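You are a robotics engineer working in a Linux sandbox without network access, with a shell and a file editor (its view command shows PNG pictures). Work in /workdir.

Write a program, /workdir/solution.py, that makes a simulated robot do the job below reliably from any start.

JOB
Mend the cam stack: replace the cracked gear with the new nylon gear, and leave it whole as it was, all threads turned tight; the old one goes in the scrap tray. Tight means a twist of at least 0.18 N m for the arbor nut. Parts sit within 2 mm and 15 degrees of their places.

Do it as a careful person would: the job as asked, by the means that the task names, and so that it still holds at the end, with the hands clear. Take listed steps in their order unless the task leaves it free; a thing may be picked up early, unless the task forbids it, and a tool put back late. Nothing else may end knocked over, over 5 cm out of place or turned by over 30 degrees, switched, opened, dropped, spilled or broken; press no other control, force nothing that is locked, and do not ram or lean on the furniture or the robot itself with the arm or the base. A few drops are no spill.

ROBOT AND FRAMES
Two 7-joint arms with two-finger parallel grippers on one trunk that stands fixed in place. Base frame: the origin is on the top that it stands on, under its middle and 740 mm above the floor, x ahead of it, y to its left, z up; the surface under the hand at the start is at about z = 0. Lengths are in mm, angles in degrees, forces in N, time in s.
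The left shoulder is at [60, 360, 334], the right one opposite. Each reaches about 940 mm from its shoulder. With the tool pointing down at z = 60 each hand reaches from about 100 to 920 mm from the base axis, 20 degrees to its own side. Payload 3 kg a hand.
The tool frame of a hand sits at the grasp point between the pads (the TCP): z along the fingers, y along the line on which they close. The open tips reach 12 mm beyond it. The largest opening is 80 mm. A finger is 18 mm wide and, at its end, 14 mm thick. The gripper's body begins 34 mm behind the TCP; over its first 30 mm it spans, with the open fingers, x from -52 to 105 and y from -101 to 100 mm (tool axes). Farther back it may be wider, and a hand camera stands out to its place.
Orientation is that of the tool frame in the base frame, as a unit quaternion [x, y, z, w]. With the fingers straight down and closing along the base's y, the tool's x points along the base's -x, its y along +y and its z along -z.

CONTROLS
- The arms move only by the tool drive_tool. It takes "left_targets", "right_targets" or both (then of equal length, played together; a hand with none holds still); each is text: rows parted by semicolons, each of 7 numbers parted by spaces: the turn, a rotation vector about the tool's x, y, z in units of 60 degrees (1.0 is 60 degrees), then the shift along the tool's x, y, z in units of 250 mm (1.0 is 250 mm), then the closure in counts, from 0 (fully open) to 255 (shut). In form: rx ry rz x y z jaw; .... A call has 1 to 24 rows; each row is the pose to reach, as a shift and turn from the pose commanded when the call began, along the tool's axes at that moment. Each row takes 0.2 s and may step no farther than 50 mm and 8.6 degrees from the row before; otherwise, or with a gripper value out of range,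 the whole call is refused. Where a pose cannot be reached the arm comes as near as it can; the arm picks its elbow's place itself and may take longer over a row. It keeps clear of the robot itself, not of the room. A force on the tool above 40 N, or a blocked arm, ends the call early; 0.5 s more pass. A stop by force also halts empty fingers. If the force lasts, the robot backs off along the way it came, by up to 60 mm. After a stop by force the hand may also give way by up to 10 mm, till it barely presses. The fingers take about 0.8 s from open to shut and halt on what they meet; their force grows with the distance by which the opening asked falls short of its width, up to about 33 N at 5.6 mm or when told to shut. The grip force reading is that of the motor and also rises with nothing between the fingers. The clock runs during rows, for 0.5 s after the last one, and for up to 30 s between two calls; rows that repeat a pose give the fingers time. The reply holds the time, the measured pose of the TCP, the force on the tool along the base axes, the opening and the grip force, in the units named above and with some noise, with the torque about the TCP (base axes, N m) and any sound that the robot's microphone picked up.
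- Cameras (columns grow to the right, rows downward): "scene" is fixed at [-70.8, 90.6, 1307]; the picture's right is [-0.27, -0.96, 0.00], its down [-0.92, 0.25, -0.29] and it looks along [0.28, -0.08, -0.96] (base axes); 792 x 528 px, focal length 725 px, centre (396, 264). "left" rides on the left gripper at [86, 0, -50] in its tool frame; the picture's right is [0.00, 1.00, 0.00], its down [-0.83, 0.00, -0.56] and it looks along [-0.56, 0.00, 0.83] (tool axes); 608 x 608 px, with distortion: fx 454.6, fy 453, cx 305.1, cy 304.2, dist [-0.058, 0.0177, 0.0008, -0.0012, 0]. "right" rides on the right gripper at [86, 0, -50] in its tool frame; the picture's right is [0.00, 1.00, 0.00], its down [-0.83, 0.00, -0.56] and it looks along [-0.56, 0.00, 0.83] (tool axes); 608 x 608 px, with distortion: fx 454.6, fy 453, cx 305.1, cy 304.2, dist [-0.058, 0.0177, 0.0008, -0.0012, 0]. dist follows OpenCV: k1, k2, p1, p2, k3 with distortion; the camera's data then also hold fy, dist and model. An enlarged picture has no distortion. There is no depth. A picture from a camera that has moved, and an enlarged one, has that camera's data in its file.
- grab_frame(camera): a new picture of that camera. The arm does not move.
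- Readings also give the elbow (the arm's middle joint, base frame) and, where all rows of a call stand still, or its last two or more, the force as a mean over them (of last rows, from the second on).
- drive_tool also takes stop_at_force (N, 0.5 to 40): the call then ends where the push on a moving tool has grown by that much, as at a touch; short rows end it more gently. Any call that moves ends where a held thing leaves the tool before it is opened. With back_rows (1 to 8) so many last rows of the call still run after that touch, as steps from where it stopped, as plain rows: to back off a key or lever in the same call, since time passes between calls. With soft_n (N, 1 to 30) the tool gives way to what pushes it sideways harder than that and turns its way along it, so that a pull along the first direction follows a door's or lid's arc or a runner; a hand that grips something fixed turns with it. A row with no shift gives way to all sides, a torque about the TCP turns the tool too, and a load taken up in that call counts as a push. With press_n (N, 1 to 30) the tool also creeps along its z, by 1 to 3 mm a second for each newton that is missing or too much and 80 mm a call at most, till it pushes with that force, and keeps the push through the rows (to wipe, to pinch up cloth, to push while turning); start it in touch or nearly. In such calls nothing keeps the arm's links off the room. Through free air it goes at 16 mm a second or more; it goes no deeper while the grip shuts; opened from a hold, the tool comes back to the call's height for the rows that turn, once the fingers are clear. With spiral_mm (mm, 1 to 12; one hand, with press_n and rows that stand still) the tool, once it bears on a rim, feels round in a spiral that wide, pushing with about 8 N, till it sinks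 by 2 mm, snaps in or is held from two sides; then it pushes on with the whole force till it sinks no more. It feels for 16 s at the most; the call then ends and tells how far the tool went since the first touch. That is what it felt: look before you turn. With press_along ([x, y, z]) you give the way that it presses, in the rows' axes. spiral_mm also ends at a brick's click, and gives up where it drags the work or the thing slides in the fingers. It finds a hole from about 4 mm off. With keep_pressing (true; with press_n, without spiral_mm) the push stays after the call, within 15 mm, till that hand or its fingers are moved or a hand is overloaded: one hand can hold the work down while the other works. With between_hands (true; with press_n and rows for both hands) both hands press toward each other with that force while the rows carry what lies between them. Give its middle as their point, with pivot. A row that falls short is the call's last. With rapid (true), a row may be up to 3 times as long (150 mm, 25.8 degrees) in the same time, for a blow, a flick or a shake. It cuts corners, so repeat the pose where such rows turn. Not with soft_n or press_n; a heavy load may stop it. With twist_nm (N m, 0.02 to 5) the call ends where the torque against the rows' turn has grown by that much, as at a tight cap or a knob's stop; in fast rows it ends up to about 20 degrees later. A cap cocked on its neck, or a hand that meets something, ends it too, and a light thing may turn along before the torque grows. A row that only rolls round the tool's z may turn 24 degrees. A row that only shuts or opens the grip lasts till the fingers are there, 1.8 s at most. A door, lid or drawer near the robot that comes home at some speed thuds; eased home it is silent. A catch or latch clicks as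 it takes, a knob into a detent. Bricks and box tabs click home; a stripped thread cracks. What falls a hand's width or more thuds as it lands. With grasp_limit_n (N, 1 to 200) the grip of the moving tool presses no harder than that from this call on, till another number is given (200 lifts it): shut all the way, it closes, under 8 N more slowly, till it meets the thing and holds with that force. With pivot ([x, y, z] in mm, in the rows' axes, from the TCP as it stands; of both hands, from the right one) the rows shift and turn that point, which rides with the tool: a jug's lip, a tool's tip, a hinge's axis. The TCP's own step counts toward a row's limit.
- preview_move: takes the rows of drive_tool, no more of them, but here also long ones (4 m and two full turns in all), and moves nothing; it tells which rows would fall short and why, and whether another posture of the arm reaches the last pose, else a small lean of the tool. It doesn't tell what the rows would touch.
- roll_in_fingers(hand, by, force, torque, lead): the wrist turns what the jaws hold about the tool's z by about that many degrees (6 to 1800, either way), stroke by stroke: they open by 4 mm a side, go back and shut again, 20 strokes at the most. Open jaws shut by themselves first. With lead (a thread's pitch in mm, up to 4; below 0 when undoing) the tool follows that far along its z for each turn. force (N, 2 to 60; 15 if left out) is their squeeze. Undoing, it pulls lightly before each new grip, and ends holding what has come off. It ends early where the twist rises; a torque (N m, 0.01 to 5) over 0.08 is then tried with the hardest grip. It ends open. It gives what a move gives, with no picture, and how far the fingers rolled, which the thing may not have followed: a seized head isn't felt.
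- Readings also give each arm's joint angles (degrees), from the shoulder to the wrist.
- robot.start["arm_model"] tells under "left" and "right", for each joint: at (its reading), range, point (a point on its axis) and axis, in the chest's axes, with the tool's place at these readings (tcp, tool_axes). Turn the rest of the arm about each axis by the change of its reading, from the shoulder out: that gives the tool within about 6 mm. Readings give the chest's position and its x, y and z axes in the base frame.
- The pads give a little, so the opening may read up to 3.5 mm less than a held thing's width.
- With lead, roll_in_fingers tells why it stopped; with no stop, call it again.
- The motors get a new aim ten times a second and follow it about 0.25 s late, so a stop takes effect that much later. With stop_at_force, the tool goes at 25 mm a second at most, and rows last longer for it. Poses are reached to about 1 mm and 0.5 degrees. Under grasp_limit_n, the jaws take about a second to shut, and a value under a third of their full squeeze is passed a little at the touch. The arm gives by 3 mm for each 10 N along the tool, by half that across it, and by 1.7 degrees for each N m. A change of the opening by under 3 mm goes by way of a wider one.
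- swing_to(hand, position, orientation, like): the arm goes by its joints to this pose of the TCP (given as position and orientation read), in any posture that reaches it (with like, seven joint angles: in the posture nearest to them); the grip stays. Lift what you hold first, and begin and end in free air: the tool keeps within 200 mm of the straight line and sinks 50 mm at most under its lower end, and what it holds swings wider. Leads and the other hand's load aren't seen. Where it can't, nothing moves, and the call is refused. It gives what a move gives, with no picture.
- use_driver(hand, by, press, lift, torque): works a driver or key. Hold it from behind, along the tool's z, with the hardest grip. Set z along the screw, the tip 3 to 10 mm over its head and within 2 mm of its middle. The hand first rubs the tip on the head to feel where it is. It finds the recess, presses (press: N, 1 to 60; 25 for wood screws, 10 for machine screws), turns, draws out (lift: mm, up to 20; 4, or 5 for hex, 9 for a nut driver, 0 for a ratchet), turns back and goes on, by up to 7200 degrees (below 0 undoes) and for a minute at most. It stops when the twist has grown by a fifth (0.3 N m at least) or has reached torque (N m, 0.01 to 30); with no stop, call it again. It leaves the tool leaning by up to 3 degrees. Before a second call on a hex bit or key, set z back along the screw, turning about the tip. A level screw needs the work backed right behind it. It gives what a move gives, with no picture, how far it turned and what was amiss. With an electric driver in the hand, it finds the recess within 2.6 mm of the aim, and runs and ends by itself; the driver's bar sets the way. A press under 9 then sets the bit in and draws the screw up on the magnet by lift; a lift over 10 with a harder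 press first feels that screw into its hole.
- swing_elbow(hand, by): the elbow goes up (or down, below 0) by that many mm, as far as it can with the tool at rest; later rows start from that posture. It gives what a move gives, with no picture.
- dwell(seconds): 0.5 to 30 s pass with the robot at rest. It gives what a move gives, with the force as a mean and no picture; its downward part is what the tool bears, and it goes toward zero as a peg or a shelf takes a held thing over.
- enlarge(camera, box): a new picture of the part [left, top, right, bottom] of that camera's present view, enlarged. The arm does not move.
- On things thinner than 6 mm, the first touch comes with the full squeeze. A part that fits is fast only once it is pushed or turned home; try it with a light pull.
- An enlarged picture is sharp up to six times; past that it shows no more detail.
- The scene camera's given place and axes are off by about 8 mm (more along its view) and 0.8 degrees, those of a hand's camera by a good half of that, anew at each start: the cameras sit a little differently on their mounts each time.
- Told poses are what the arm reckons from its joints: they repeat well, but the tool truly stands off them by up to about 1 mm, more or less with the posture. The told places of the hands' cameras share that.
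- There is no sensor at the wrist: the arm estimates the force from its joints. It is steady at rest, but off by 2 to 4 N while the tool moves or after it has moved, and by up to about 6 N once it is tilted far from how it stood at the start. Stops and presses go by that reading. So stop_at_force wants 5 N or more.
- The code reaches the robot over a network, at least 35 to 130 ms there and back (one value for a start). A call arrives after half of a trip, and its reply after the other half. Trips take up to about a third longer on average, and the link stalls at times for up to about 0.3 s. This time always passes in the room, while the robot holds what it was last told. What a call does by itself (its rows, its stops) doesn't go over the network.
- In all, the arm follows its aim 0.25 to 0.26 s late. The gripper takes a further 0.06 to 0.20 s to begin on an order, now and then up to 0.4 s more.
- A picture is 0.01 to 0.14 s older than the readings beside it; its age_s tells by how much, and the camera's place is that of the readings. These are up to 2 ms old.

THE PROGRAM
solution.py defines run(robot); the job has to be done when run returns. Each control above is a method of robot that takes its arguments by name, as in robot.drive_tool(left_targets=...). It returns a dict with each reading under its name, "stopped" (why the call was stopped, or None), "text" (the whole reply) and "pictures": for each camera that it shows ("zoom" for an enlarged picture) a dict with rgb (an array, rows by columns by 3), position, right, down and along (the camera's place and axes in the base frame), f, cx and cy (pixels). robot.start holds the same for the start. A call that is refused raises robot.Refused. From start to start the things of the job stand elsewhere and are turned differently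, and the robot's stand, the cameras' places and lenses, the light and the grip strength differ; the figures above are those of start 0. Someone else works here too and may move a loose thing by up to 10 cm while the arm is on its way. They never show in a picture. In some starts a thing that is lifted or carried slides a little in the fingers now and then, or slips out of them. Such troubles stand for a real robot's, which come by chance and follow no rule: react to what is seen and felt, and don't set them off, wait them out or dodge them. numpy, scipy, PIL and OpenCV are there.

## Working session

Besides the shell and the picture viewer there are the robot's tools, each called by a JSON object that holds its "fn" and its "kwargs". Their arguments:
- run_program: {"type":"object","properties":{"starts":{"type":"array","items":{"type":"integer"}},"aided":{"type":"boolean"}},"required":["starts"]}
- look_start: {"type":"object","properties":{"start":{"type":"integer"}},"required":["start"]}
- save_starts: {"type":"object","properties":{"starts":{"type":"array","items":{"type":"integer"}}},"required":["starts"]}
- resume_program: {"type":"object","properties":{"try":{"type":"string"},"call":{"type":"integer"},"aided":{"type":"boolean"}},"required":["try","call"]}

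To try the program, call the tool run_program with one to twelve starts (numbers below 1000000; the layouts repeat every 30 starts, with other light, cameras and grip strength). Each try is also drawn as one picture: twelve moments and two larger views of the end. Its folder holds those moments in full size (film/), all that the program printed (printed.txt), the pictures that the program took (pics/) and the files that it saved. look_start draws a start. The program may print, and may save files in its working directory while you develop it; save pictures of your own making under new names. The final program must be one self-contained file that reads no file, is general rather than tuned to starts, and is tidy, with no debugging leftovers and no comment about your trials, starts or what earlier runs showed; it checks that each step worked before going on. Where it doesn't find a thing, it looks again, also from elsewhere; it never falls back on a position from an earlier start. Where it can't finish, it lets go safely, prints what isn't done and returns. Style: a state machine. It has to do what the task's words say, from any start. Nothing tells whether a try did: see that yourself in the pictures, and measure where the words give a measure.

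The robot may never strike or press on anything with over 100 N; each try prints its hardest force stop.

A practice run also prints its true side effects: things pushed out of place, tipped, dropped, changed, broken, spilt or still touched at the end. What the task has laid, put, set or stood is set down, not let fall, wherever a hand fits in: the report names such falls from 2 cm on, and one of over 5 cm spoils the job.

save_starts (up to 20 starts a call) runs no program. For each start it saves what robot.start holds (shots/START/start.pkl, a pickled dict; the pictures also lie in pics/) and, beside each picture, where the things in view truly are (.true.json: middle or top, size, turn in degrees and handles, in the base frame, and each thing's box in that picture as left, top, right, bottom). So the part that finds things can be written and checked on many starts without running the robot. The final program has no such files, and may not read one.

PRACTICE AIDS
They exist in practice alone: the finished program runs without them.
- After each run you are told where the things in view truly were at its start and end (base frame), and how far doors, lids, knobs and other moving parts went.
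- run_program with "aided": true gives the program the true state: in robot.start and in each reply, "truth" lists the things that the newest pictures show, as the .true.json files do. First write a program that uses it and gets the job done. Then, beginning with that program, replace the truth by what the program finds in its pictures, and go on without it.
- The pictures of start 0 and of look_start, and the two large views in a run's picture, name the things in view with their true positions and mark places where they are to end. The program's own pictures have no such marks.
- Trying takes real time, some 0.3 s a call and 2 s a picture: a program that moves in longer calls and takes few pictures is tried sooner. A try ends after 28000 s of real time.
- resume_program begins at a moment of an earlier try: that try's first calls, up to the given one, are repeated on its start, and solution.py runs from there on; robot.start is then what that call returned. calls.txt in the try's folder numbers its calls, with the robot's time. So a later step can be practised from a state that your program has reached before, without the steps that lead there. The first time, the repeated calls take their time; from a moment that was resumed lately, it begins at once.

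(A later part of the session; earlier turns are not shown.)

{"fn": "run_program", "kwargs": {"starts": [200,201,202,203,204,205,206,207,208,209,210,211]}}

```text
start 200: the program ran to its end; ended at 1069 s after 424 calls; force stops 0; side effects: none; picture: runs/052_start200/film.png
truly, at the start (base frame, mm): nylon gear middle [200.0, 36.0, 20.0], turned 29.0 degrees; pattern cam middle [320.0, 70.0, 56.0], turned -90.0 degrees; pattern cam middle [320.0, 70.0, 67.0], turned -90.0 degrees; pattern cam middle [320.0, 70.0, 78.0], turned -90.0 degrees; pattern cam middle [320.0, 70.0, 89.0], turned -90.0 degrees; arbor nut middle [320.0, 70.0, 102.0], turned -90.0 degrees; cracked gear middle [320.0, 70.0, 42.0], turned -90.0 degrees; cams scrap top [395.0, -105.0, 15.0], turned -90.0 degrees; cam stack leaflet middle [618.0, 101.0, 133.0], turned -91.0 degrees; scrap tray middle [395.0, -105.0, 20.0], turned -90.0 degrees; cam arbor holder middle [320.0, 70.0, 59.0], turned -90.0 degrees; cam stack job board middle [345.0, 70.0, 6.0], turned -90.0 degrees
truly, at the end (base frame, mm): nylon gear middle [320.0, 70.0, 42.0], turned -90.0 degrees; pattern cam middle [320.0, 70.0, 56.0], turned -91.0 degrees; pattern cam middle [320.0, 70.0, 67.0], turned -91.0 degrees; pattern cam middle [320.0, 70.0, 78.0], turned -91.0 degrees; pattern cam middle [320.0, 70.0, 89.0], turned -91.0 degrees; arbor nut middle [320.0, 70.0, 102.0], turned 110.0 degrees; cracked gear middle [396.0, -105.0, 24.0], turned -90.0 degrees; cams scrap top [395.0, -105.0, 15.0], turned -90.0 degrees
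Done: the stack stands on the nylon gear, its nut is tight, and the cracked gear is in the tray.

start 201: the program ran to its end; ended at 1479 s after 702 calls; force stops 0; side effects: none; picture: runs/052_start201/film.png
truly, at the start (base frame, mm): nylon gear middle [211.0, -128.0, 20.0], turned -38.0 degrees; pattern cam middle [270.0, 120.0, 67.0], turned -90.0 degrees; pattern cam middle [270.0, 120.0, 89.0], turned -90.0 degrees; arbor nut middle [270.0, 120.0, 102.0], turned -90.0 degrees; cracked gear middle [270.0, 120.0, 42.0], turned -90.0 degrees; cams scrap top [345.0, -55.0, 15.0], turned -90.0 degrees; cam stack leaflet middle [565.0, 120.0, 133.0], turned -90.0 degrees; scrap tray middle [345.0, -55.0, 20.0], turned -90.0 degrees
truly, at the end (base frame, mm): nylon gear middle [270.0, 119.0, 42.0], turned -90.0 degrees; pattern cam middle [270.0, 119.0, 56.0], turned -90.0 degrees; pattern cam middle [270.0, 119.0, 67.0], turned -90.0 degrees; pattern cam middle [270.0, 119.0, 78.0], turned -90.0 degrees; pattern cam middle [270.0, 119.0, 89.0], turned -90.0 degrees; arbor nut middle [270.0, 120.0, 102.0], turned 69.0 degrees; cracked gear middle [345.0, -54.0, 24.0], turned -90.0 degrees; cams scrap top [345.0, -55.0, 15.0], turned -90.0 degrees
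Setback: the nylon gear is not where it was
Setback: the green cam slipped out of the fingers
Setback: the arbor nut slipped out of the fingers
Setback: the arbor nut slipped out of the fingers
Done: the stack stands on the nylon gear, its nut is tight, and the cracked gear is in the tray.

start 202: the program ran to its end; ended at 1015 s after 425 calls; force stops 0; side effects: none; picture: runs/052_start202/film.png
truly, at the start (base frame, mm): nylon gear middle [210.0, -73.0, 20.0], turned 62.0 degrees; pattern cam middle [320.0, 70.0, 56.0], turned -90.0 degrees; pattern cam middle [320.0, 70.0, 67.0], turned -90.0 degrees; pattern cam middle [320.0, 70.0, 78.0], turned -90.0 degrees; pattern cam middle [320.0, 70.0, 89.0], turned -90.0 degrees; arbor nut middle [320.0, 70.0, 102.0], turned -90.0 degrees; cracked gear middle [320.0, 70.0, 42.0], turned -90.0 degrees; cams scrap top [395.0, -105.0, 15.0], turned -90.0 degrees; scrap tray middle [395.0, -105.0, 20.0], turned -90.0 degrees; cam stack leaflet middle [620.0, 59.0, 133.0], turned -89.0 degrees; cam arbor holder middle [320.0, 70.0, 59.0], turned -90.0 degrees; cam stack job board middle [345.0, 70.0, 6.0], turned -90.0 degrees
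truly, at the end (base frame, mm): nylon gear middle [319.0, 70.0, 42.0], turned -90.0 degrees; pattern cam middle [320.0, 70.0, 56.0], turned -90.0 degrees; pattern cam middle [320.0, 70.0, 67.0], turned -91.0 degrees; pattern cam middle [320.0, 70.0, 78.0], turned -91.0 degrees; pattern cam middle [320.0, 70.0, 89.0], turned -91.0 degrees; arbor nut middle [320.0, 70.0, 102.0], turned 74.0 degrees; cracked gear middle [395.0, -105.0, 24.0], turned -90.0 degrees; cams scrap top [395.0, -105.0, 15.0], turned -90.0 degrees
Setback: the arbor nut slipped out of the fingers
Done: the stack stands on the nylon gear, its nut is tight, and the cracked gear is in the tray.

start 203: the program ran to its end; ended at 1008 s after 411 calls; force stops 0; side effects: none; picture: runs/052_start203/film.png
truly, at the start (base frame, mm): pattern cam middle [320.0, 70.0, 56.0], turned -90.0 degrees; pattern cam middle [320.0, 70.0, 67.0], turned -90.0 degrees; pattern cam middle [320.0, 70.0, 78.0], turned -90.0 degrees; pattern cam middle [320.0, 70.0, 89.0], turned -90.0 degrees; arbor nut middle [320.0, 70.0, 102.0], turned -90.0 degrees; cracked gear middle [320.0, 70.0, 42.0], turned -90.0 degrees; cams scrap top [395.0, -105.0, 15.0], turned -90.0 degrees; cam stack leaflet middle [613.0, 51.0, 133.0], turned -90.0 degrees; scrap tray middle [395.0, -105.0, 20.0], turned -90.0 degrees; cam arbor holder middle [320.0, 70.0, 59.0], turned -90.0 degrees
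truly, at the end (base frame, mm): nylon gear middle [320.0, 70.0, 42.0], turned -90.0 degrees; pattern cam middle [320.0, 70.0, 56.0], turned -90.0 degrees; pattern cam middle [320.0, 70.0, 67.0], turned -90.0 degrees; pattern cam middle [320.0, 70.0, 78.0], turned -90.0 degrees; pattern cam middle [320.0, 70.0, 89.0], turned -90.0 degrees; arbor nut middle [320.0, 70.0, 102.0], turned -157.0 degrees; cracked gear middle [395.0, -105.0, 24.0], turned -90.0 degrees; cams scrap top [395.0, -105.0, 15.0], turned -90.0 degrees
Done: the stack stands on the nylon gear, its nut is tight, and the cracked gear is in the tray.

start 204: the program ran to its end; ended at 1093 s after 489 calls; force stops 0; side effects: none; picture: runs/052_start204/film.png
truly, at the start (base frame, mm): nylon gear middle [202.0, -82.0, 20.0], turned -153.0 degrees; pattern cam middle [270.0, 120.0, 56.0], turned -90.0 degrees; pattern cam middle [270.0, 120.0, 67.0], turned -90.0 degrees; pattern cam middle [270.0, 120.0, 78.0], turned -90.0 degrees; pattern cam middle [270.0, 120.0, 89.0], turned -90.0 degrees; arbor nut middle [270.0, 120.0, 102.0], turned -90.0 degrees; cracked gear middle [270.0, 120.0, 42.0], turned -90.0 degrees; cams scrap top [345.0, -55.0, 15.0], turned -90.0 degrees; cam stack leaflet middle [565.0, 120.0, 133.0], turned -90.0 degrees; scrap tray middle [345.0, -55.0, 20.0], turned -90.0 degrees
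truly, at the end (base frame, mm): nylon gear middle [270.0, 120.0, 42.0], turned -90.0 degrees; pattern cam middle [270.0, 120.0, 56.0], turned -91.0 degrees; pattern cam middle [269.0, 120.0, 67.0], turned -91.0 degrees; pattern cam middle [270.0, 119.0, 78.0], turned -91.0 degrees; pattern cam middle [270.0, 120.0, 89.0], turned -91.0 degrees; arbor nut middle [270.0, 120.0, 102.0], turned 85.0 degrees; cracked gear middle [345.0, -55.0, 24.0], turned -90.0 degrees; cams scrap top [345.0, -55.0, 15.0], turned -90.0 degrees
Setback: the red cam slipped out of the fingers
Setback: the nylon gear is not where it was
Done: the stack stands on the nylon gear, its nut is tight, and the cracked gear is in the tray.

start 205: the program ran to its end; ended at 1058 s after 478 calls; force stops 0; side effects: none; picture: runs/052_start205/film.png
truly, at the start (base frame, mm): nylon gear middle [137.0, -180.0, 18.0], turned -47.0 degrees; pattern cam middle [270.0, 20.0, 56.0], turned -90.0 degrees; pattern cam middle [270.0, 20.0, 67.0], turned -90.0 degrees; pattern cam middle [270.0, 20.0, 78.0], turned -90.0 degrees; pattern cam middle [270.0, 20.0, 89.0], turned -90.0 degrees; arbor nut middle [270.0, 20.0, 102.0], turned -90.0 degrees; cracked gear middle [270.0, 20.0, 42.0], turned -90.0 degrees; cams scrap top [318.0, -127.0, 15.0], turned 88.0 degrees; cam stack leaflet middle [565.0, 20.0, 133.0], turned -90.0 degrees; scrap tray middle [318.0, -127.0, 20.0], turned 88.0 degrees
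truly, at the end (base frame, mm): nylon gear middle [270.0, 20.0, 42.0], turned -90.0 degrees; pattern cam middle [269.0, 20.0, 56.0], turned -90.0 degrees; pattern cam middle [270.0, 21.0, 67.0], turned -91.0 degrees; pattern cam middle [269.0, 20.0, 78.0], turned -91.0 degrees; pattern cam middle [270.0, 21.0, 89.0], turned -91.0 degrees; arbor nut middle [270.0, 20.0, 102.0], turned 124.0 degrees; cracked gear middle [318.0, -127.0, 24.0], turned -90.0 degrees; cams scrap top [318.0, -127.0, 15.0], turned 88.0 degrees
Done: the stack stands on the nylon gear, its nut is tight, and the cracked gear is in the tray.

start 206: the program ran to its end; ended at 1034 s after 419 calls; force stops 0; side effects: none; picture: runs/052_start206/film.png
truly, at the start (base frame, mm): nylon gear middle [231.0, -58.0, 20.0], turned 178.0 degrees; pattern cam middle [320.0, 70.0, 56.0], turned -90.0 degrees; pattern cam middle [320.0, 70.0, 67.0], turned -90.0 degrees; pattern cam middle [320.0, 70.0, 78.0], turned -90.0 degrees; pattern cam middle [320.0, 70.0, 89.0], turned -90.0 degrees; arbor nut middle [320.0, 70.0, 102.0], turned -90.0 degrees; cracked gear middle [320.0, 70.0, 42.0], turned -90.0 degrees; cams scrap top [321.0, -70.0, 15.0], turned 91.0 degrees; cam stack leaflet middle [615.0, 70.0, 133.0], turned -90.0 degrees; scrap tray middle [321.0, -70.0, 20.0], turned 91.0 degrees
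truly, at the end (base frame, mm): nylon gear middle [321.0, 69.0, 42.0], turned -90.0 degrees; pattern cam middle [321.0, 69.0, 56.0], turned -90.0 degrees; pattern cam middle [321.0, 69.0, 67.0], turned -91.0 degrees; pattern cam middle [321.0, 69.0, 78.0], turned -91.0 degrees; pattern cam middle [321.0, 69.0, 89.0], turned -91.0 degrees; arbor nut middle [320.0, 70.0, 102.0], turned 14.0 degrees; cracked gear middle [323.0, -71.0, 24.0], turned -90.0 degrees; cams scrap top [321.0, -70.0, 15.0], turned 90.0 degrees
Done: the stack stands on the nylon gear, its nut is tight, and the cracked gear is in the tray.

start 207: the program ran to its end; ended at 1136 s after 512 calls; force stops 0; side effects: none; picture: runs/052_start207/film.png
truly, at the start (base frame, mm): nylon gear middle [159.0, 50.0, 20.0], turned -82.0 degrees; pattern cam middle [270.0, 120.0, 56.0], turned -90.0 degrees; pattern cam middle [270.0, 120.0, 67.0], turned -90.0 degrees; pattern cam middle [270.0, 120.0, 78.0], turned -90.0 degrees; pattern cam middle [270.0, 120.0, 89.0], turned -90.0 degrees; arbor nut middle [270.0, 120.0, 102.0], turned -90.0 degrees; cracked gear middle [270.0, 120.0, 42.0], turned -90.0 degrees; cams scrap top [205.0, -126.0, 15.0], turned -46.0 degrees; cam stack leaflet middle [565.0, 120.0, 133.0], turned -90.0 degrees
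truly, at the end (base frame, mm): nylon gear middle [270.0, 120.0, 42.0], turned -91.0 degrees; pattern cam middle [270.0, 120.0, 56.0], turned -91.0 degrees; pattern cam middle [270.0, 120.0, 67.0], turned -91.0 degrees; pattern cam middle [270.0, 120.0, 78.0], turned -91.0 degrees; pattern cam middle [270.0, 120.0, 89.0], turned -91.0 degrees; arbor nut middle [270.0, 120.0, 102.0], turned 111.0 degrees; cracked gear middle [206.0, -126.0, 24.0], turned -159.0 degrees; cams scrap top [205.0, -126.0, 15.0], turned -46.0 degrees
Setback: the black cam slipped out of the fingers
Setback: the blue cam slipped out of the fingers
Setback: the arbor nut slipped out of the fingers
Done: the stack stands on the nylon gear, its nut is tight, and the cracked gear is in the tray.

start 208: the program ran to its end; ended at 1058 s after 453 calls; force stops 0; side effects: none; picture: runs/052_start208/film.png
truly, at the start (base frame, mm): nylon gear middle [259.0, -121.0, 20.0], turned -42.0 degrees; pattern cam middle [320.0, 70.0, 56.0], turned -90.0 degrees; pattern cam middle [320.0, 70.0, 67.0], turned -90.0 degrees; pattern cam middle [320.0, 70.0, 78.0], turned -90.0 degrees; pattern cam middle [320.0, 70.0, 89.0], turned -90.0 degrees; arbor nut middle [320.0, 70.0, 102.0], turned -90.0 degrees; cracked gear middle [320.0, 70.0, 42.0], turned -90.0 degrees; cams scrap top [395.0, -105.0, 15.0], turned -90.0 degrees; cam stack leaflet middle [617.0, 51.0, 133.0], turned -90.0 degrees; cam arbor holder middle [320.0, 70.0, 59.0], turned -90.0 degrees; cam stack job board middle [345.0, 70.0, 6.0], turned -90.0 degrees; scrap tray middle [395.0, -105.0, 20.0], turned -90.0 degrees
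truly, at the end (base frame, mm): nylon gear middle [319.0, 69.0, 42.0], turned -90.0 degrees; pattern cam middle [320.0, 70.0, 56.0], turned -90.0 degrees; pattern cam middle [319.0, 70.0, 67.0], turned -90.0 degrees; pattern cam middle [320.0, 69.0, 78.0], turned -90.0 degrees; pattern cam middle [320.0, 69.0, 89.0], turned -90.0 degrees; arbor nut middle [320.0, 69.0, 102.0], turned -163.0 degrees; cracked gear middle [396.0, -105.0, 24.0], turned -90.0 degrees; cams scrap top [395.0, -105.0, 15.0], turned -90.0 degrees
Done: the stack stands on the nylon gear, its nut is tight, and the cracked gear is in the tray.

start 209: the program ran to its end; ended at 949 s after 404 calls; force stops 0; side effects: none; picture: runs/052_start209/film.png
truly, at the start (base frame, mm): nylon gear middle [279.0, -136.0, 20.0], turned -80.0 degrees; pattern cam middle [320.0, 70.0, 56.0], turned -90.0 degrees; pattern cam middle [320.0, 70.0, 67.0], turned -90.0 degrees; pattern cam middle [320.0, 70.0, 78.0], turned -90.0 degrees; pattern cam middle [320.0, 70.0, 89.0], turned -90.0 degrees; arbor nut middle [320.0, 70.0, 102.0], turned -90.0 degrees; cracked gear middle [320.0, 70.0, 42.0], turned -90.0 degrees; cams scrap top [395.0, -105.0, 15.0], turned -90.0 degrees; cam stack leaflet middle [615.0, 70.0, 133.0], turned -90.0 degrees; cam stack job board middle [345.0, 70.0, 6.0], turned -90.0 degrees; cam arbor holder middle [320.0, 70.0, 59.0], turned -90.0 degrees; scrap tray middle [395.0, -105.0, 20.0], turned -90.0 degrees
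truly, at the end (base frame, mm): nylon gear middle [319.0, 70.0, 42.0], turned -90.0 degrees; pattern cam middle [320.0, 70.0, 56.0], turned -91.0 degrees; pattern cam middle [320.0, 69.0, 67.0], turned -91.0 degrees; pattern cam middle [320.0, 70.0, 78.0], turned -91.0 degrees; pattern cam middle [320.0, 69.0, 89.0], turned -91.0 degrees; arbor nut middle [320.0, 70.0, 102.0], turned -163.0 degrees; cracked gear middle [395.0, -105.0, 24.0], turned -90.0 degrees; cams scrap top [395.0, -105.0, 15.0], turned -90.0 degrees
Done: the stack stands on the nylon gear, its nut is tight, and the cracked gear is in the tray.

start 210: the program ran to its end; ended at 1104 s after 466 calls; force stops 0; side effects: none; picture: runs/052_start210/film.png
truly, at the start (base frame, mm): nylon gear middle [370.0, 26.0, 20.0], turned 106.0 degrees; pattern cam middle [270.0, 20.0, 56.0], turned -90.0 degrees; pattern cam middle [270.0, 20.0, 67.0], turned -90.0 degrees; pattern cam middle [270.0, 20.0, 78.0], turned -90.0 degrees; pattern cam middle [270.0, 20.0, 89.0], turned -90.0 degrees; arbor nut middle [270.0, 20.0, 102.0], turned -90.0 degrees; cracked gear middle [270.0, 20.0, 42.0], turned -90.0 degrees; cams scrap top [345.0, -155.0, 15.0], turned -90.0 degrees; cam stack leaflet middle [565.0, 20.0, 133.0], turned -90.0 degrees; scrap tray middle [345.0, -155.0, 20.0], turned -90.0 degrees; cam arbor holder middle [270.0, 20.0, 59.0], turned -90.0 degrees; cam stack job board middle [295.0, 20.0, 6.0], turned -90.0 degrees
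truly, at the end (base frame, mm): nylon gear middle [269.0, 20.0, 42.0], turned -91.0 degrees; pattern cam middle [270.0, 20.0, 56.0], turned -91.0 degrees; pattern cam middle [270.0, 20.0, 67.0], turned -91.0 degrees; pattern cam middle [270.0, 20.0, 78.0], turned -91.0 degrees; pattern cam middle [270.0, 20.0, 89.0], turned -91.0 degrees; arbor nut middle [270.0, 20.0, 102.0], turned -163.0 degrees; cracked gear middle [345.0, -155.0, 24.0], turned -90.0 degrees; cams scrap top [345.0, -155.0, 15.0], turned -90.0 degrees
Setback: the fingers did not get hold of the black cam
Setback: the black cam is not where it was
Done: the stack stands on the nylon gear, its nut is tight, and the cracked gear is in the tray.

start 211: the program ran to its end; ended at 1089 s after 452 calls; force stops 0; side effects: none; picture: runs/052_start211/film.png
truly, at the start (base frame, mm): nylon gear middle [273.0, -148.0, 20.0], turned -54.0 degrees; pattern cam middle [320.0, 70.0, 56.0], turned -90.0 degrees; pattern cam middle [320.0, 70.0, 67.0], turned -90.0 degrees; pattern cam middle [320.0, 70.0, 78.0], turned -90.0 degrees; pattern cam middle [320.0, 70.0, 89.0], turned -90.0 degrees; arbor nut middle [320.0, 70.0, 102.0], turned -90.0 degrees; cracked gear middle [320.0, 70.0, 42.0], turned -90.0 degrees; cams scrap top [395.0, -105.0, 15.0], turned -90.0 degrees; cam stack leaflet middle [619.0, 5.0, 133.0], turned -90.0 degrees; scrap tray middle [395.0, -105.0, 20.0], turned -90.0 degrees; cam arbor holder middle [320.0, 70.0, 59.0], turned -90.0 degrees; cam stack job board middle [345.0, 70.0, 6.0], turned -90.0 degrees
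truly, at the end (base frame, mm): nylon gear middle [320.0, 70.0, 42.0], turned -91.0 degrees; pattern cam middle [320.0, 70.0, 56.0], turned -90.0 degrees; pattern cam middle [320.0, 69.0, 67.0], turned -91.0 degrees; pattern cam middle [320.0, 70.0, 78.0], turned -91.0 degrees; pattern cam middle [320.0, 70.0, 89.0], turned -91.0 degrees; arbor nut middle [320.0, 70.0, 102.0], turned -165.0 degrees; cracked gear middle [395.0, -105.0, 24.0], turned -90.0 degrees; cams scrap top [395.0, -105.0, 15.0], turned -90.0 degrees
Done: the stack stands on the nylon gear, its nut is tight, and the cracked gear is in the tray.
```

```bash
cd /workdir && python3 - <<'E'
import glob
from PIL import Image, ImageDraw
W=Image.new('RGB',(6*250,4*250))
for i,s in enumerate(range(200,212)):
    fs=sorted(glob.glob(f'runs/052_start{s}/pics/*_zoom.png'),key=lambda f:int(f.split('/')[-1].split('_')[0]))
    for k,f in enumerate((fs[-3],fs[-2])):
        im=Image.open(f).convert('RGB').resize((250,250)); ImageDraw.Draw(im).text((4,4),str(s),fill='yellow')
        W.paste(im,(250*(i%6),250*(2*(i//6)+k)))
W.save('/tmp/m.png')
print(Image.open('runs/052_start201/film.png').size, glob.glob('runs/052_start201/film/*'))
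E
```

```text
(1280, 1000) ['runs/052_start201/film/06_532s.png', 'runs/052_start201/film/09_1016s.png', 'runs/052_start201/film/07_661s.png', 'runs/052_start201/film/00_0s.png', 'runs/052_start201/film/03_257s.png', 'runs/052_start201/film/10_1264s.png', 'runs/052_start201/film/05_407s.png', 'runs/052_start201/film/11_1479s.png', 'runs/052_start201/film/01_25s.png', 'runs/052_start201/film/04_328s.png', 'runs/052_start201/film/02_113s.png', 'runs/052_start201/film/08_820s.png']
```

View /tmp/m.png

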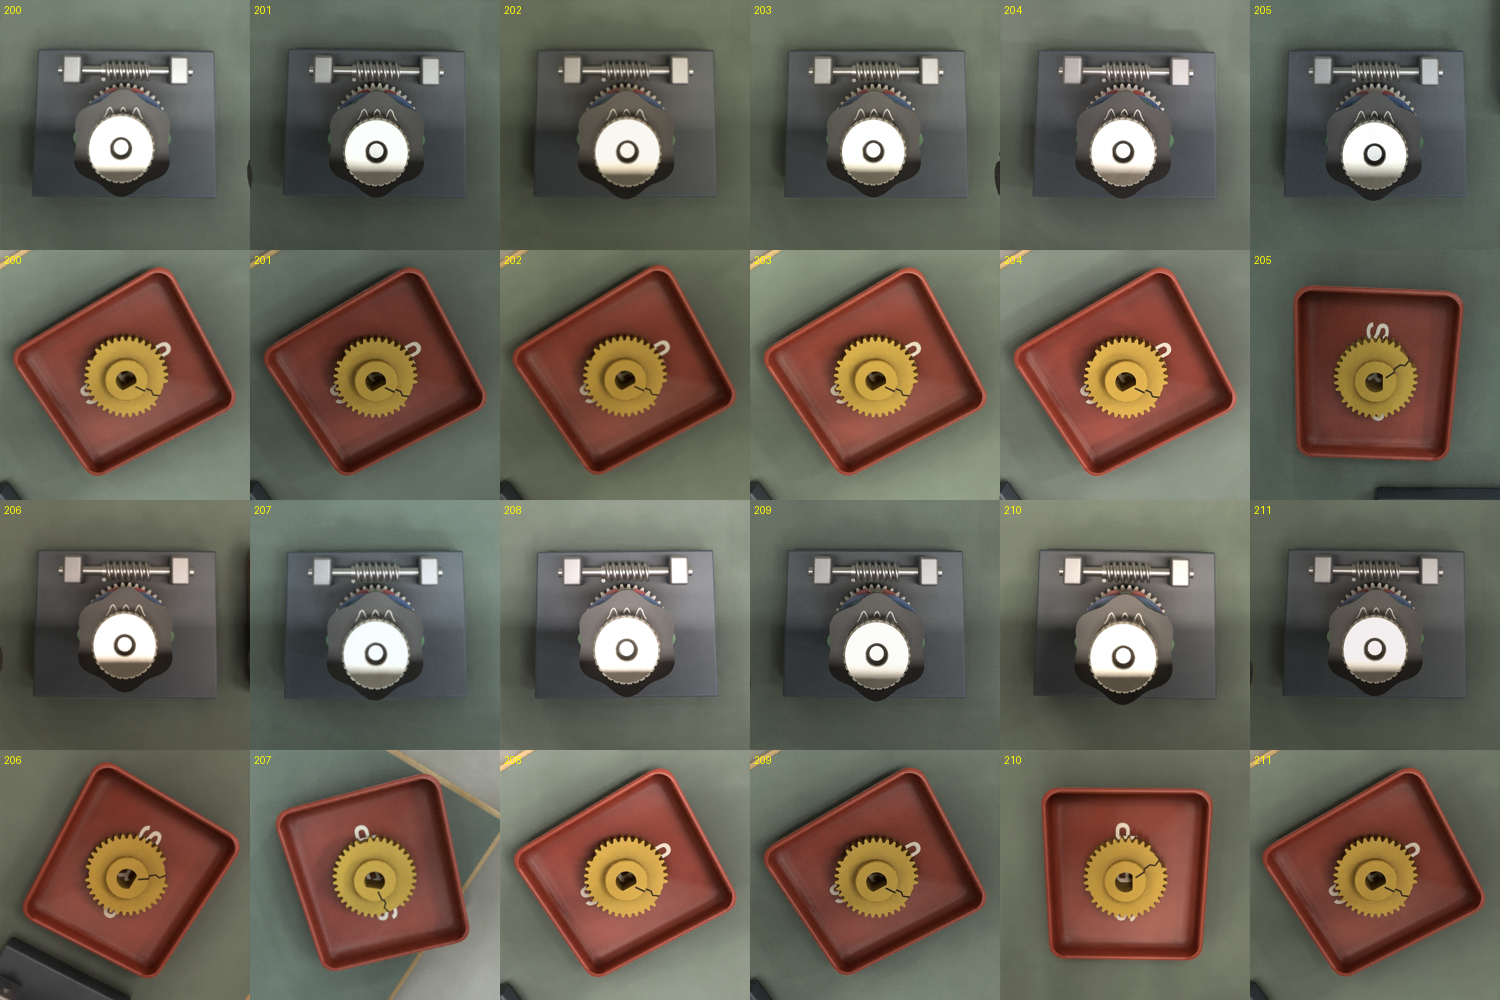

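View /workdir/runs/052_start201/film.png

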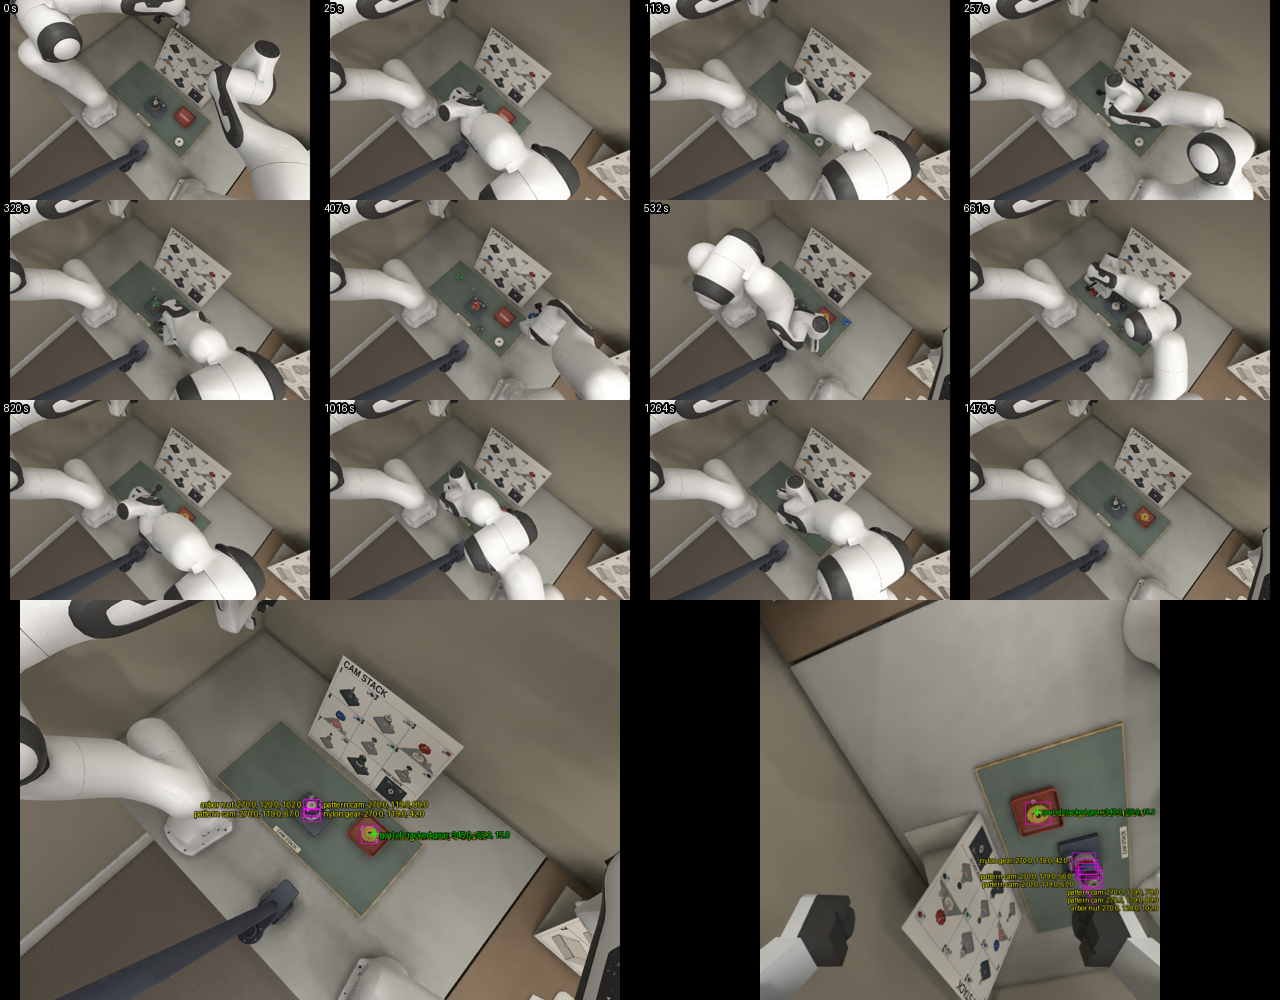

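{"fn": "run_program", "kwargs": {"starts": [212,213,214,215,216,217,218,219,220]}}

```text
start 212: the program ran to its end; ended at 1076 s after 451 calls; force stops 0; side effects: none; picture: runs/053_start212/film.png
truly, at the start (base frame, mm): nylon gear middle [202.0, -228.0, 20.0], turned 45.0 degrees; pattern cam middle [320.0, -30.0, 56.0], turned -90.0 degrees; pattern cam middle [320.0, -30.0, 67.0], turned -90.0 degrees; pattern cam middle [320.0, -30.0, 78.0], turned -90.0 degrees; pattern cam middle [320.0, -30.0, 89.0], turned -90.0 degrees; arbor nut middle [320.0, -30.0, 102.0], turned -90.0 degrees; cracked gear middle [320.0, -30.0, 42.0], turned -90.0 degrees; cams scrap top [395.0, -205.0, 15.0], turned -90.0 degrees; cam stack leaflet middle [615.0, -30.0, 133.0], turned -90.0 degrees; scrap tray middle [395.0, -205.0, 20.0], turned -90.0 degrees; cam arbor holder middle [320.0, -30.0, 59.0], turned -90.0 degrees; cam stack job board middle [345.0, -30.0, 6.0], turned -90.0 degrees
truly, at the end (base frame, mm): nylon gear middle [320.0, -30.0, 42.0], turned -90.0 degrees; pattern cam middle [320.0, -30.0, 56.0], turned -91.0 degrees; pattern cam middle [320.0, -30.0, 67.0], turned -91.0 degrees; pattern cam middle [320.0, -30.0, 78.0], turned -91.0 degrees; pattern cam middle [320.0, -30.0, 89.0], turned -91.0 degrees; arbor nut middle [320.0, -30.0, 102.0], turned -164.0 degrees; cracked gear middle [395.0, -205.0, 24.0], turned -90.0 degrees; cams scrap top [395.0, -205.0, 15.0], turned -90.0 degrees
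Setback: the black cam is not where it was
Done: the stack stands on the nylon gear, its nut is tight, and the cracked gear is in the tray.

start 213: the program ran to its end; ended at 1060 s after 449 calls; force stops 0; side effects: none; picture: runs/053_start213/film.png
truly, at the start (base frame, mm): nylon gear middle [171.0, -96.0, 20.0], turned 121.0 degrees; pattern cam middle [270.0, 20.0, 56.0], turned -90.0 degrees; pattern cam middle [270.0, 20.0, 67.0], turned -90.0 degrees; pattern cam middle [270.0, 20.0, 78.0], turned -90.0 degrees; pattern cam middle [270.0, 20.0, 89.0], turned -90.0 degrees; arbor nut middle [270.0, 20.0, 102.0], turned -90.0 degrees; cracked gear middle [270.0, 20.0, 42.0], turned -90.0 degrees; cams scrap top [345.0, -155.0, 15.0], turned -90.0 degrees; cam stack leaflet middle [565.0, 20.0, 133.0], turned -90.0 degrees
truly, at the end (base frame, mm): nylon gear middle [270.0, 20.0, 42.0], turned -90.0 degrees; pattern cam middle [270.0, 20.0, 56.0], turned -90.0 degrees; pattern cam middle [270.0, 19.0, 67.0], turned -90.0 degrees; pattern cam middle [270.0, 20.0, 78.0], turned -91.0 degrees; pattern cam middle [270.0, 19.0, 89.0], turned -91.0 degrees; arbor nut middle [270.0, 20.0, 102.0], turned 117.0 degrees; cracked gear middle [345.0, -155.0, 24.0], turned -90.0 degrees; cams scrap top [345.0, -155.0, 15.0], turned -90.0 degrees
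Done: the stack stands on the nylon gear, its nut is tight, and the cracked gear is in the tray.

start 214: the program ran to its end; ended at 1297 s after 587 calls; force stops 0; side effects: none; picture: runs/053_start214/film.png
truly, at the start (base frame, mm): nylon gear middle [170.0, -106.0, 20.0], turned -145.0 degrees; pattern cam middle [270.0, 120.0, 56.0], turned -90.0 degrees; pattern cam middle [270.0, 120.0, 67.0], turned -90.0 degrees; pattern cam middle [270.0, 120.0, 78.0], turned -90.0 degrees; pattern cam middle [270.0, 120.0, 89.0], turned -90.0 degrees; arbor nut middle [270.0, 120.0, 102.0], turned -90.0 degrees; cracked gear middle [270.0, 120.0, 42.0], turned -90.0 degrees; cams scrap top [345.0, -55.0, 15.0], turned -90.0 degrees; cam stack leaflet middle [565.0, 120.0, 133.0], turned -90.0 degrees
truly, at the end (base frame, mm): nylon gear middle [270.0, 120.0, 42.0], turned -90.0 degrees; pattern cam middle [270.0, 120.0, 56.0], turned -91.0 degrees; pattern cam middle [270.0, 120.0, 67.0], turned -91.0 degrees; pattern cam middle [270.0, 120.0, 78.0], turned -91.0 degrees; pattern cam middle [270.0, 120.0, 89.0], turned -91.0 degrees; arbor nut middle [270.0, 120.0, 102.0], turned -91.0 degrees; cracked gear middle [346.0, -55.0, 24.0], turned -90.0 degrees; cams scrap top [345.0, -55.0, 15.0], turned -90.0 degrees
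Setback: the arbor nut slipped out of the fingers
Setback: the arbor nut slipped out of the fingers
Done: the stack stands on the nylon gear, its nut is tight, and the cracked gear is in the tray.

start 215: the program ran to its end; ended at 1057 s after 444 calls; force stops 0; side effects: none; picture: runs/053_start215/film.png
truly, at the start (base frame, mm): nylon gear middle [129.0, -76.0, 16.0], turned -124.0 degrees; pattern cam middle [270.0, 120.0, 56.0], turned -90.0 degrees; pattern cam middle [270.0, 120.0, 67.0], turned -90.0 degrees; pattern cam middle [270.0, 120.0, 78.0], turned -90.0 degrees; pattern cam middle [270.0, 120.0, 89.0], turned -90.0 degrees; arbor nut middle [270.0, 120.0, 102.0], turned -90.0 degrees; cracked gear middle [270.0, 120.0, 42.0], turned -90.0 degrees; cams scrap top [267.0, -70.0, 15.0], turned 136.0 degrees; cam stack leaflet middle [564.0, 199.0, 133.0], turned -89.0 degrees
truly, at the end (base frame, mm): nylon gear middle [270.0, 120.0, 42.0], turned -91.0 degrees; pattern cam middle [270.0, 120.0, 56.0], turned -90.0 degrees; pattern cam middle [270.0, 120.0, 67.0], turned -91.0 degrees; pattern cam middle [270.0, 120.0, 78.0], turned -91.0 degrees; pattern cam middle [270.0, 120.0, 89.0], turned -91.0 degrees; arbor nut middle [270.0, 120.0, 102.0], turned 87.0 degrees; cracked gear middle [267.0, -70.0, 24.0], turned -90.0 degrees; cams scrap top [267.0, -70.0, 15.0], turned 136.0 degrees
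Done: the stack stands on the nylon gear, its nut is tight, and the cracked gear is in the tray.

start 216: the program ran to its end; ended at 1035 s after 441 calls; force stops 0; side effects: none; picture: runs/053_start216/film.png
truly, at the start (base frame, mm): nylon gear middle [274.0, -202.0, 20.0], turned -139.0 degrees; pattern cam middle [320.0, 20.0, 56.0], turned -90.0 degrees; pattern cam middle [320.0, 20.0, 67.0], turned -90.0 degrees; pattern cam middle [320.0, 20.0, 78.0], turned -90.0 degrees; pattern cam middle [320.0, 20.0, 89.0], turned -90.0 degrees; arbor nut middle [320.0, 20.0, 102.0], turned -90.0 degrees; cracked gear middle [320.0, 20.0, 42.0], turned -90.0 degrees; cams scrap top [395.0, -155.0, 15.0], turned -90.0 degrees; cam stack leaflet middle [614.0, 30.0, 133.0], turned -90.0 degrees; scrap tray middle [395.0, -155.0, 20.0], turned -90.0 degrees; cam stack job board middle [345.0, 20.0, 6.0], turned -90.0 degrees; cam arbor holder middle [320.0, 20.0, 59.0], turned -90.0 degrees
truly, at the end (base frame, mm): nylon gear middle [319.0, 20.0, 42.0], turned -80.0 degrees; pattern cam middle [320.0, 20.0, 56.0], turned -91.0 degrees; pattern cam middle [320.0, 20.0, 67.0], turned -91.0 degrees; pattern cam middle [320.0, 20.0, 78.0], turned -91.0 degrees; pattern cam middle [320.0, 20.0, 89.0], turned -91.0 degrees; arbor nut middle [320.0, 20.0, 102.0], turned -166.0 degrees; cracked gear middle [395.0, -155.0, 24.0], turned -90.0 degrees; cams scrap top [395.0, -155.0, 15.0], turned -90.0 degrees
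Setback: the blue cam slipped out of the fingers
Done: the stack stands on the nylon gear, its nut is tight, and the cracked gear is in the tray.

start 217: the program ran to its end; ended at 1176 s after 501 calls; force stops 0; side effects: none; picture: runs/053_start217/film.png
truly, at the start (base frame, mm): nylon gear middle [196.0, -30.0, 20.0], turned 21.0 degrees; pattern cam middle [320.0, 70.0, 56.0], turned -90.0 degrees; pattern cam middle [320.0, 70.0, 67.0], turned -90.0 degrees; pattern cam middle [320.0, 70.0, 78.0], turned -90.0 degrees; pattern cam middle [320.0, 70.0, 89.0], turned -90.0 degrees; arbor nut middle [320.0, 70.0, 102.0], turned -90.0 degrees; cracked gear middle [320.0, 70.0, 42.0], turned -90.0 degrees; cams scrap top [356.0, -105.0, 15.0], turned -56.0 degrees; cam stack leaflet middle [617.0, 63.0, 133.0], turned -90.0 degrees; scrap tray middle [356.0, -105.0, 20.0], turned -56.0 degrees; cam arbor holder middle [320.0, 70.0, 59.0], turned -90.0 degrees; cam stack job board middle [345.0, 70.0, 6.0], turned -90.0 degrees
truly, at the end (base frame, mm): nylon gear middle [320.0, 70.0, 42.0], turned -90.0 degrees; pattern cam middle [320.0, 70.0, 56.0], turned -90.0 degrees; pattern cam middle [320.0, 70.0, 67.0], turned -90.0 degrees; pattern cam middle [320.0, 70.0, 78.0], turned -91.0 degrees; pattern cam middle [320.0, 70.0, 89.0], turned -91.0 degrees; arbor nut middle [320.0, 70.0, 102.0], turned -159.0 degrees; cracked gear middle [356.0, -105.0, 24.0], turned -90.0 degrees; cams scrap top [356.0, -105.0, 15.0], turned -56.0 degrees
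Setback: the fingers did not get hold of the green cam
Setback: the green cam is not where it was
Done: the stack stands on the nylon gear, its nut is tight, and the cracked gear is in the tray.

start 218: the program ran to its end; ended at 1104 s after 470 calls; force stops 0; side effects: none; picture: runs/053_start218/film.png
truly, at the start (base frame, mm): nylon gear middle [149.0, -39.0, 20.0], turned 48.0 degrees; pattern cam middle [270.0, 120.0, 56.0], turned -90.0 degrees; pattern cam middle [270.0, 120.0, 67.0], turned -90.0 degrees; pattern cam middle [270.0, 120.0, 78.0], turned -90.0 degrees; pattern cam middle [270.0, 120.0, 89.0], turned -90.0 degrees; arbor nut middle [270.0, 120.0, 102.0], turned -90.0 degrees; cracked gear middle [270.0, 120.0, 42.0], turned -90.0 degrees; cams scrap top [277.0, -74.0, 15.0], turned -33.0 degrees; cam stack leaflet middle [570.0, 140.0, 133.0], turned -89.0 degrees; scrap tray middle [277.0, -74.0, 20.0], turned -33.0 degrees
truly, at the end (base frame, mm): nylon gear middle [270.0, 120.0, 42.0], turned -90.0 degrees; pattern cam middle [270.0, 120.0, 56.0], turned -91.0 degrees; pattern cam middle [270.0, 120.0, 67.0], turned -91.0 degrees; pattern cam middle [270.0, 120.0, 78.0], turned -90.0 degrees; pattern cam middle [270.0, 120.0, 89.0], turned -91.0 degrees; arbor nut middle [270.0, 120.0, 102.0], turned 82.0 degrees; cracked gear middle [277.0, -74.0, 24.0], turned -90.0 degrees; cams scrap top [277.0, -74.0, 15.0], turned -33.0 degrees
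Setback: the fingers did not get hold of the red cam
Setback: the red cam is not where it was
Done: the stack stands on the nylon gear, its nut is tight, and the cracked gear is in the tray.

start 219: the program ran to its end; ended at 1376 s after 531 calls; force stops 0; side effects: none; picture: runs/053_start219/film.png
truly, at the start (base frame, mm): nylon gear middle [146.0, -244.0, 20.0], turned 84.0 degrees; pattern cam middle [270.0, -30.0, 56.0], turned -90.0 degrees; pattern cam middle [270.0, -30.0, 67.0], turned -90.0 degrees; pattern cam middle [270.0, -30.0, 78.0], turned -90.0 degrees; pattern cam middle [270.0, -30.0, 89.0], turned -90.0 degrees; arbor nut middle [270.0, -30.0, 102.0], turned -90.0 degrees; cracked gear middle [270.0, -30.0, 42.0], turned -90.0 degrees; cams scrap top [299.0, -208.0, 15.0], turned -125.0 degrees; cam stack leaflet middle [565.0, -30.0, 133.0], turned -90.0 degrees; scrap tray middle [299.0, -208.0, 20.0], turned -125.0 degrees; cam stack job board middle [295.0, -30.0, 6.0], turned -90.0 degrees; cam arbor holder middle [270.0, -30.0, 59.0], turned -90.0 degrees
truly, at the end (base frame, mm): nylon gear middle [270.0, -30.0, 42.0], turned -83.0 degrees; pattern cam middle [269.0, -30.0, 56.0], turned -85.0 degrees; pattern cam middle [270.0, -30.0, 67.0], turned -84.0 degrees; pattern cam middle [270.0, -30.0, 78.0], turned -84.0 degrees; pattern cam middle [270.0, -30.0, 89.0], turned -84.0 degrees; arbor nut middle [269.0, -30.0, 102.0], turned 118.0 degrees; cracked gear middle [300.0, -207.0, 24.0], turned -144.0 degrees; cams scrap top [299.0, -208.0, 15.0], turned -125.0 degrees
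Setback: the nylon gear slipped out of the fingers
Done: the stack stands on the nylon gear, its nut is tight, and the cracked gear is in the tray.

start 220: the program ran to its end; ended at 1024 s after 408 calls; force stops 0; side effects: none; picture: runs/053_start220/film.png
truly, at the start (base frame, mm): nylon gear middle [291.0, -69.0, 20.0], turned -132.0 degrees; pattern cam middle [320.0, 120.0, 56.0], turned -90.0 degrees; pattern cam middle [320.0, 120.0, 67.0], turned -90.0 degrees; pattern cam middle [320.0, 120.0, 78.0], turned -90.0 degrees; pattern cam middle [320.0, 120.0, 89.0], turned -90.0 degrees; arbor nut middle [320.0, 120.0, 102.0], turned -90.0 degrees; cracked gear middle [320.0, 120.0, 42.0], turned -90.0 degrees; cams scrap top [395.0, -55.0, 15.0], turned -90.0 degrees; cam stack leaflet middle [611.0, 141.0, 133.0], turned -90.0 degrees; cam arbor holder middle [320.0, 120.0, 59.0], turned -90.0 degrees; scrap tray middle [395.0, -55.0, 20.0], turned -90.0 degrees; cam stack job board middle [345.0, 120.0, 6.0], turned -90.0 degrees
truly, at the end (base frame, mm): nylon gear middle [319.0, 120.0, 42.0], turned -91.0 degrees; pattern cam middle [320.0, 120.0, 56.0], turned -91.0 degrees; pattern cam middle [320.0, 120.0, 67.0], turned -91.0 degrees; pattern cam middle [320.0, 120.0, 78.0], turned -91.0 degrees; pattern cam middle [320.0, 120.0, 89.0], turned -91.0 degrees; arbor nut middle [320.0, 120.0, 102.0], turned -173.0 degrees; cracked gear middle [395.0, -55.0, 24.0], turned -90.0 degrees; cams scrap top [395.0, -55.0, 15.0], turned -90.0 degrees
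Done: the stack stands on the nylon gear, its nut is tight, and the cracked gear is in the tray.
```

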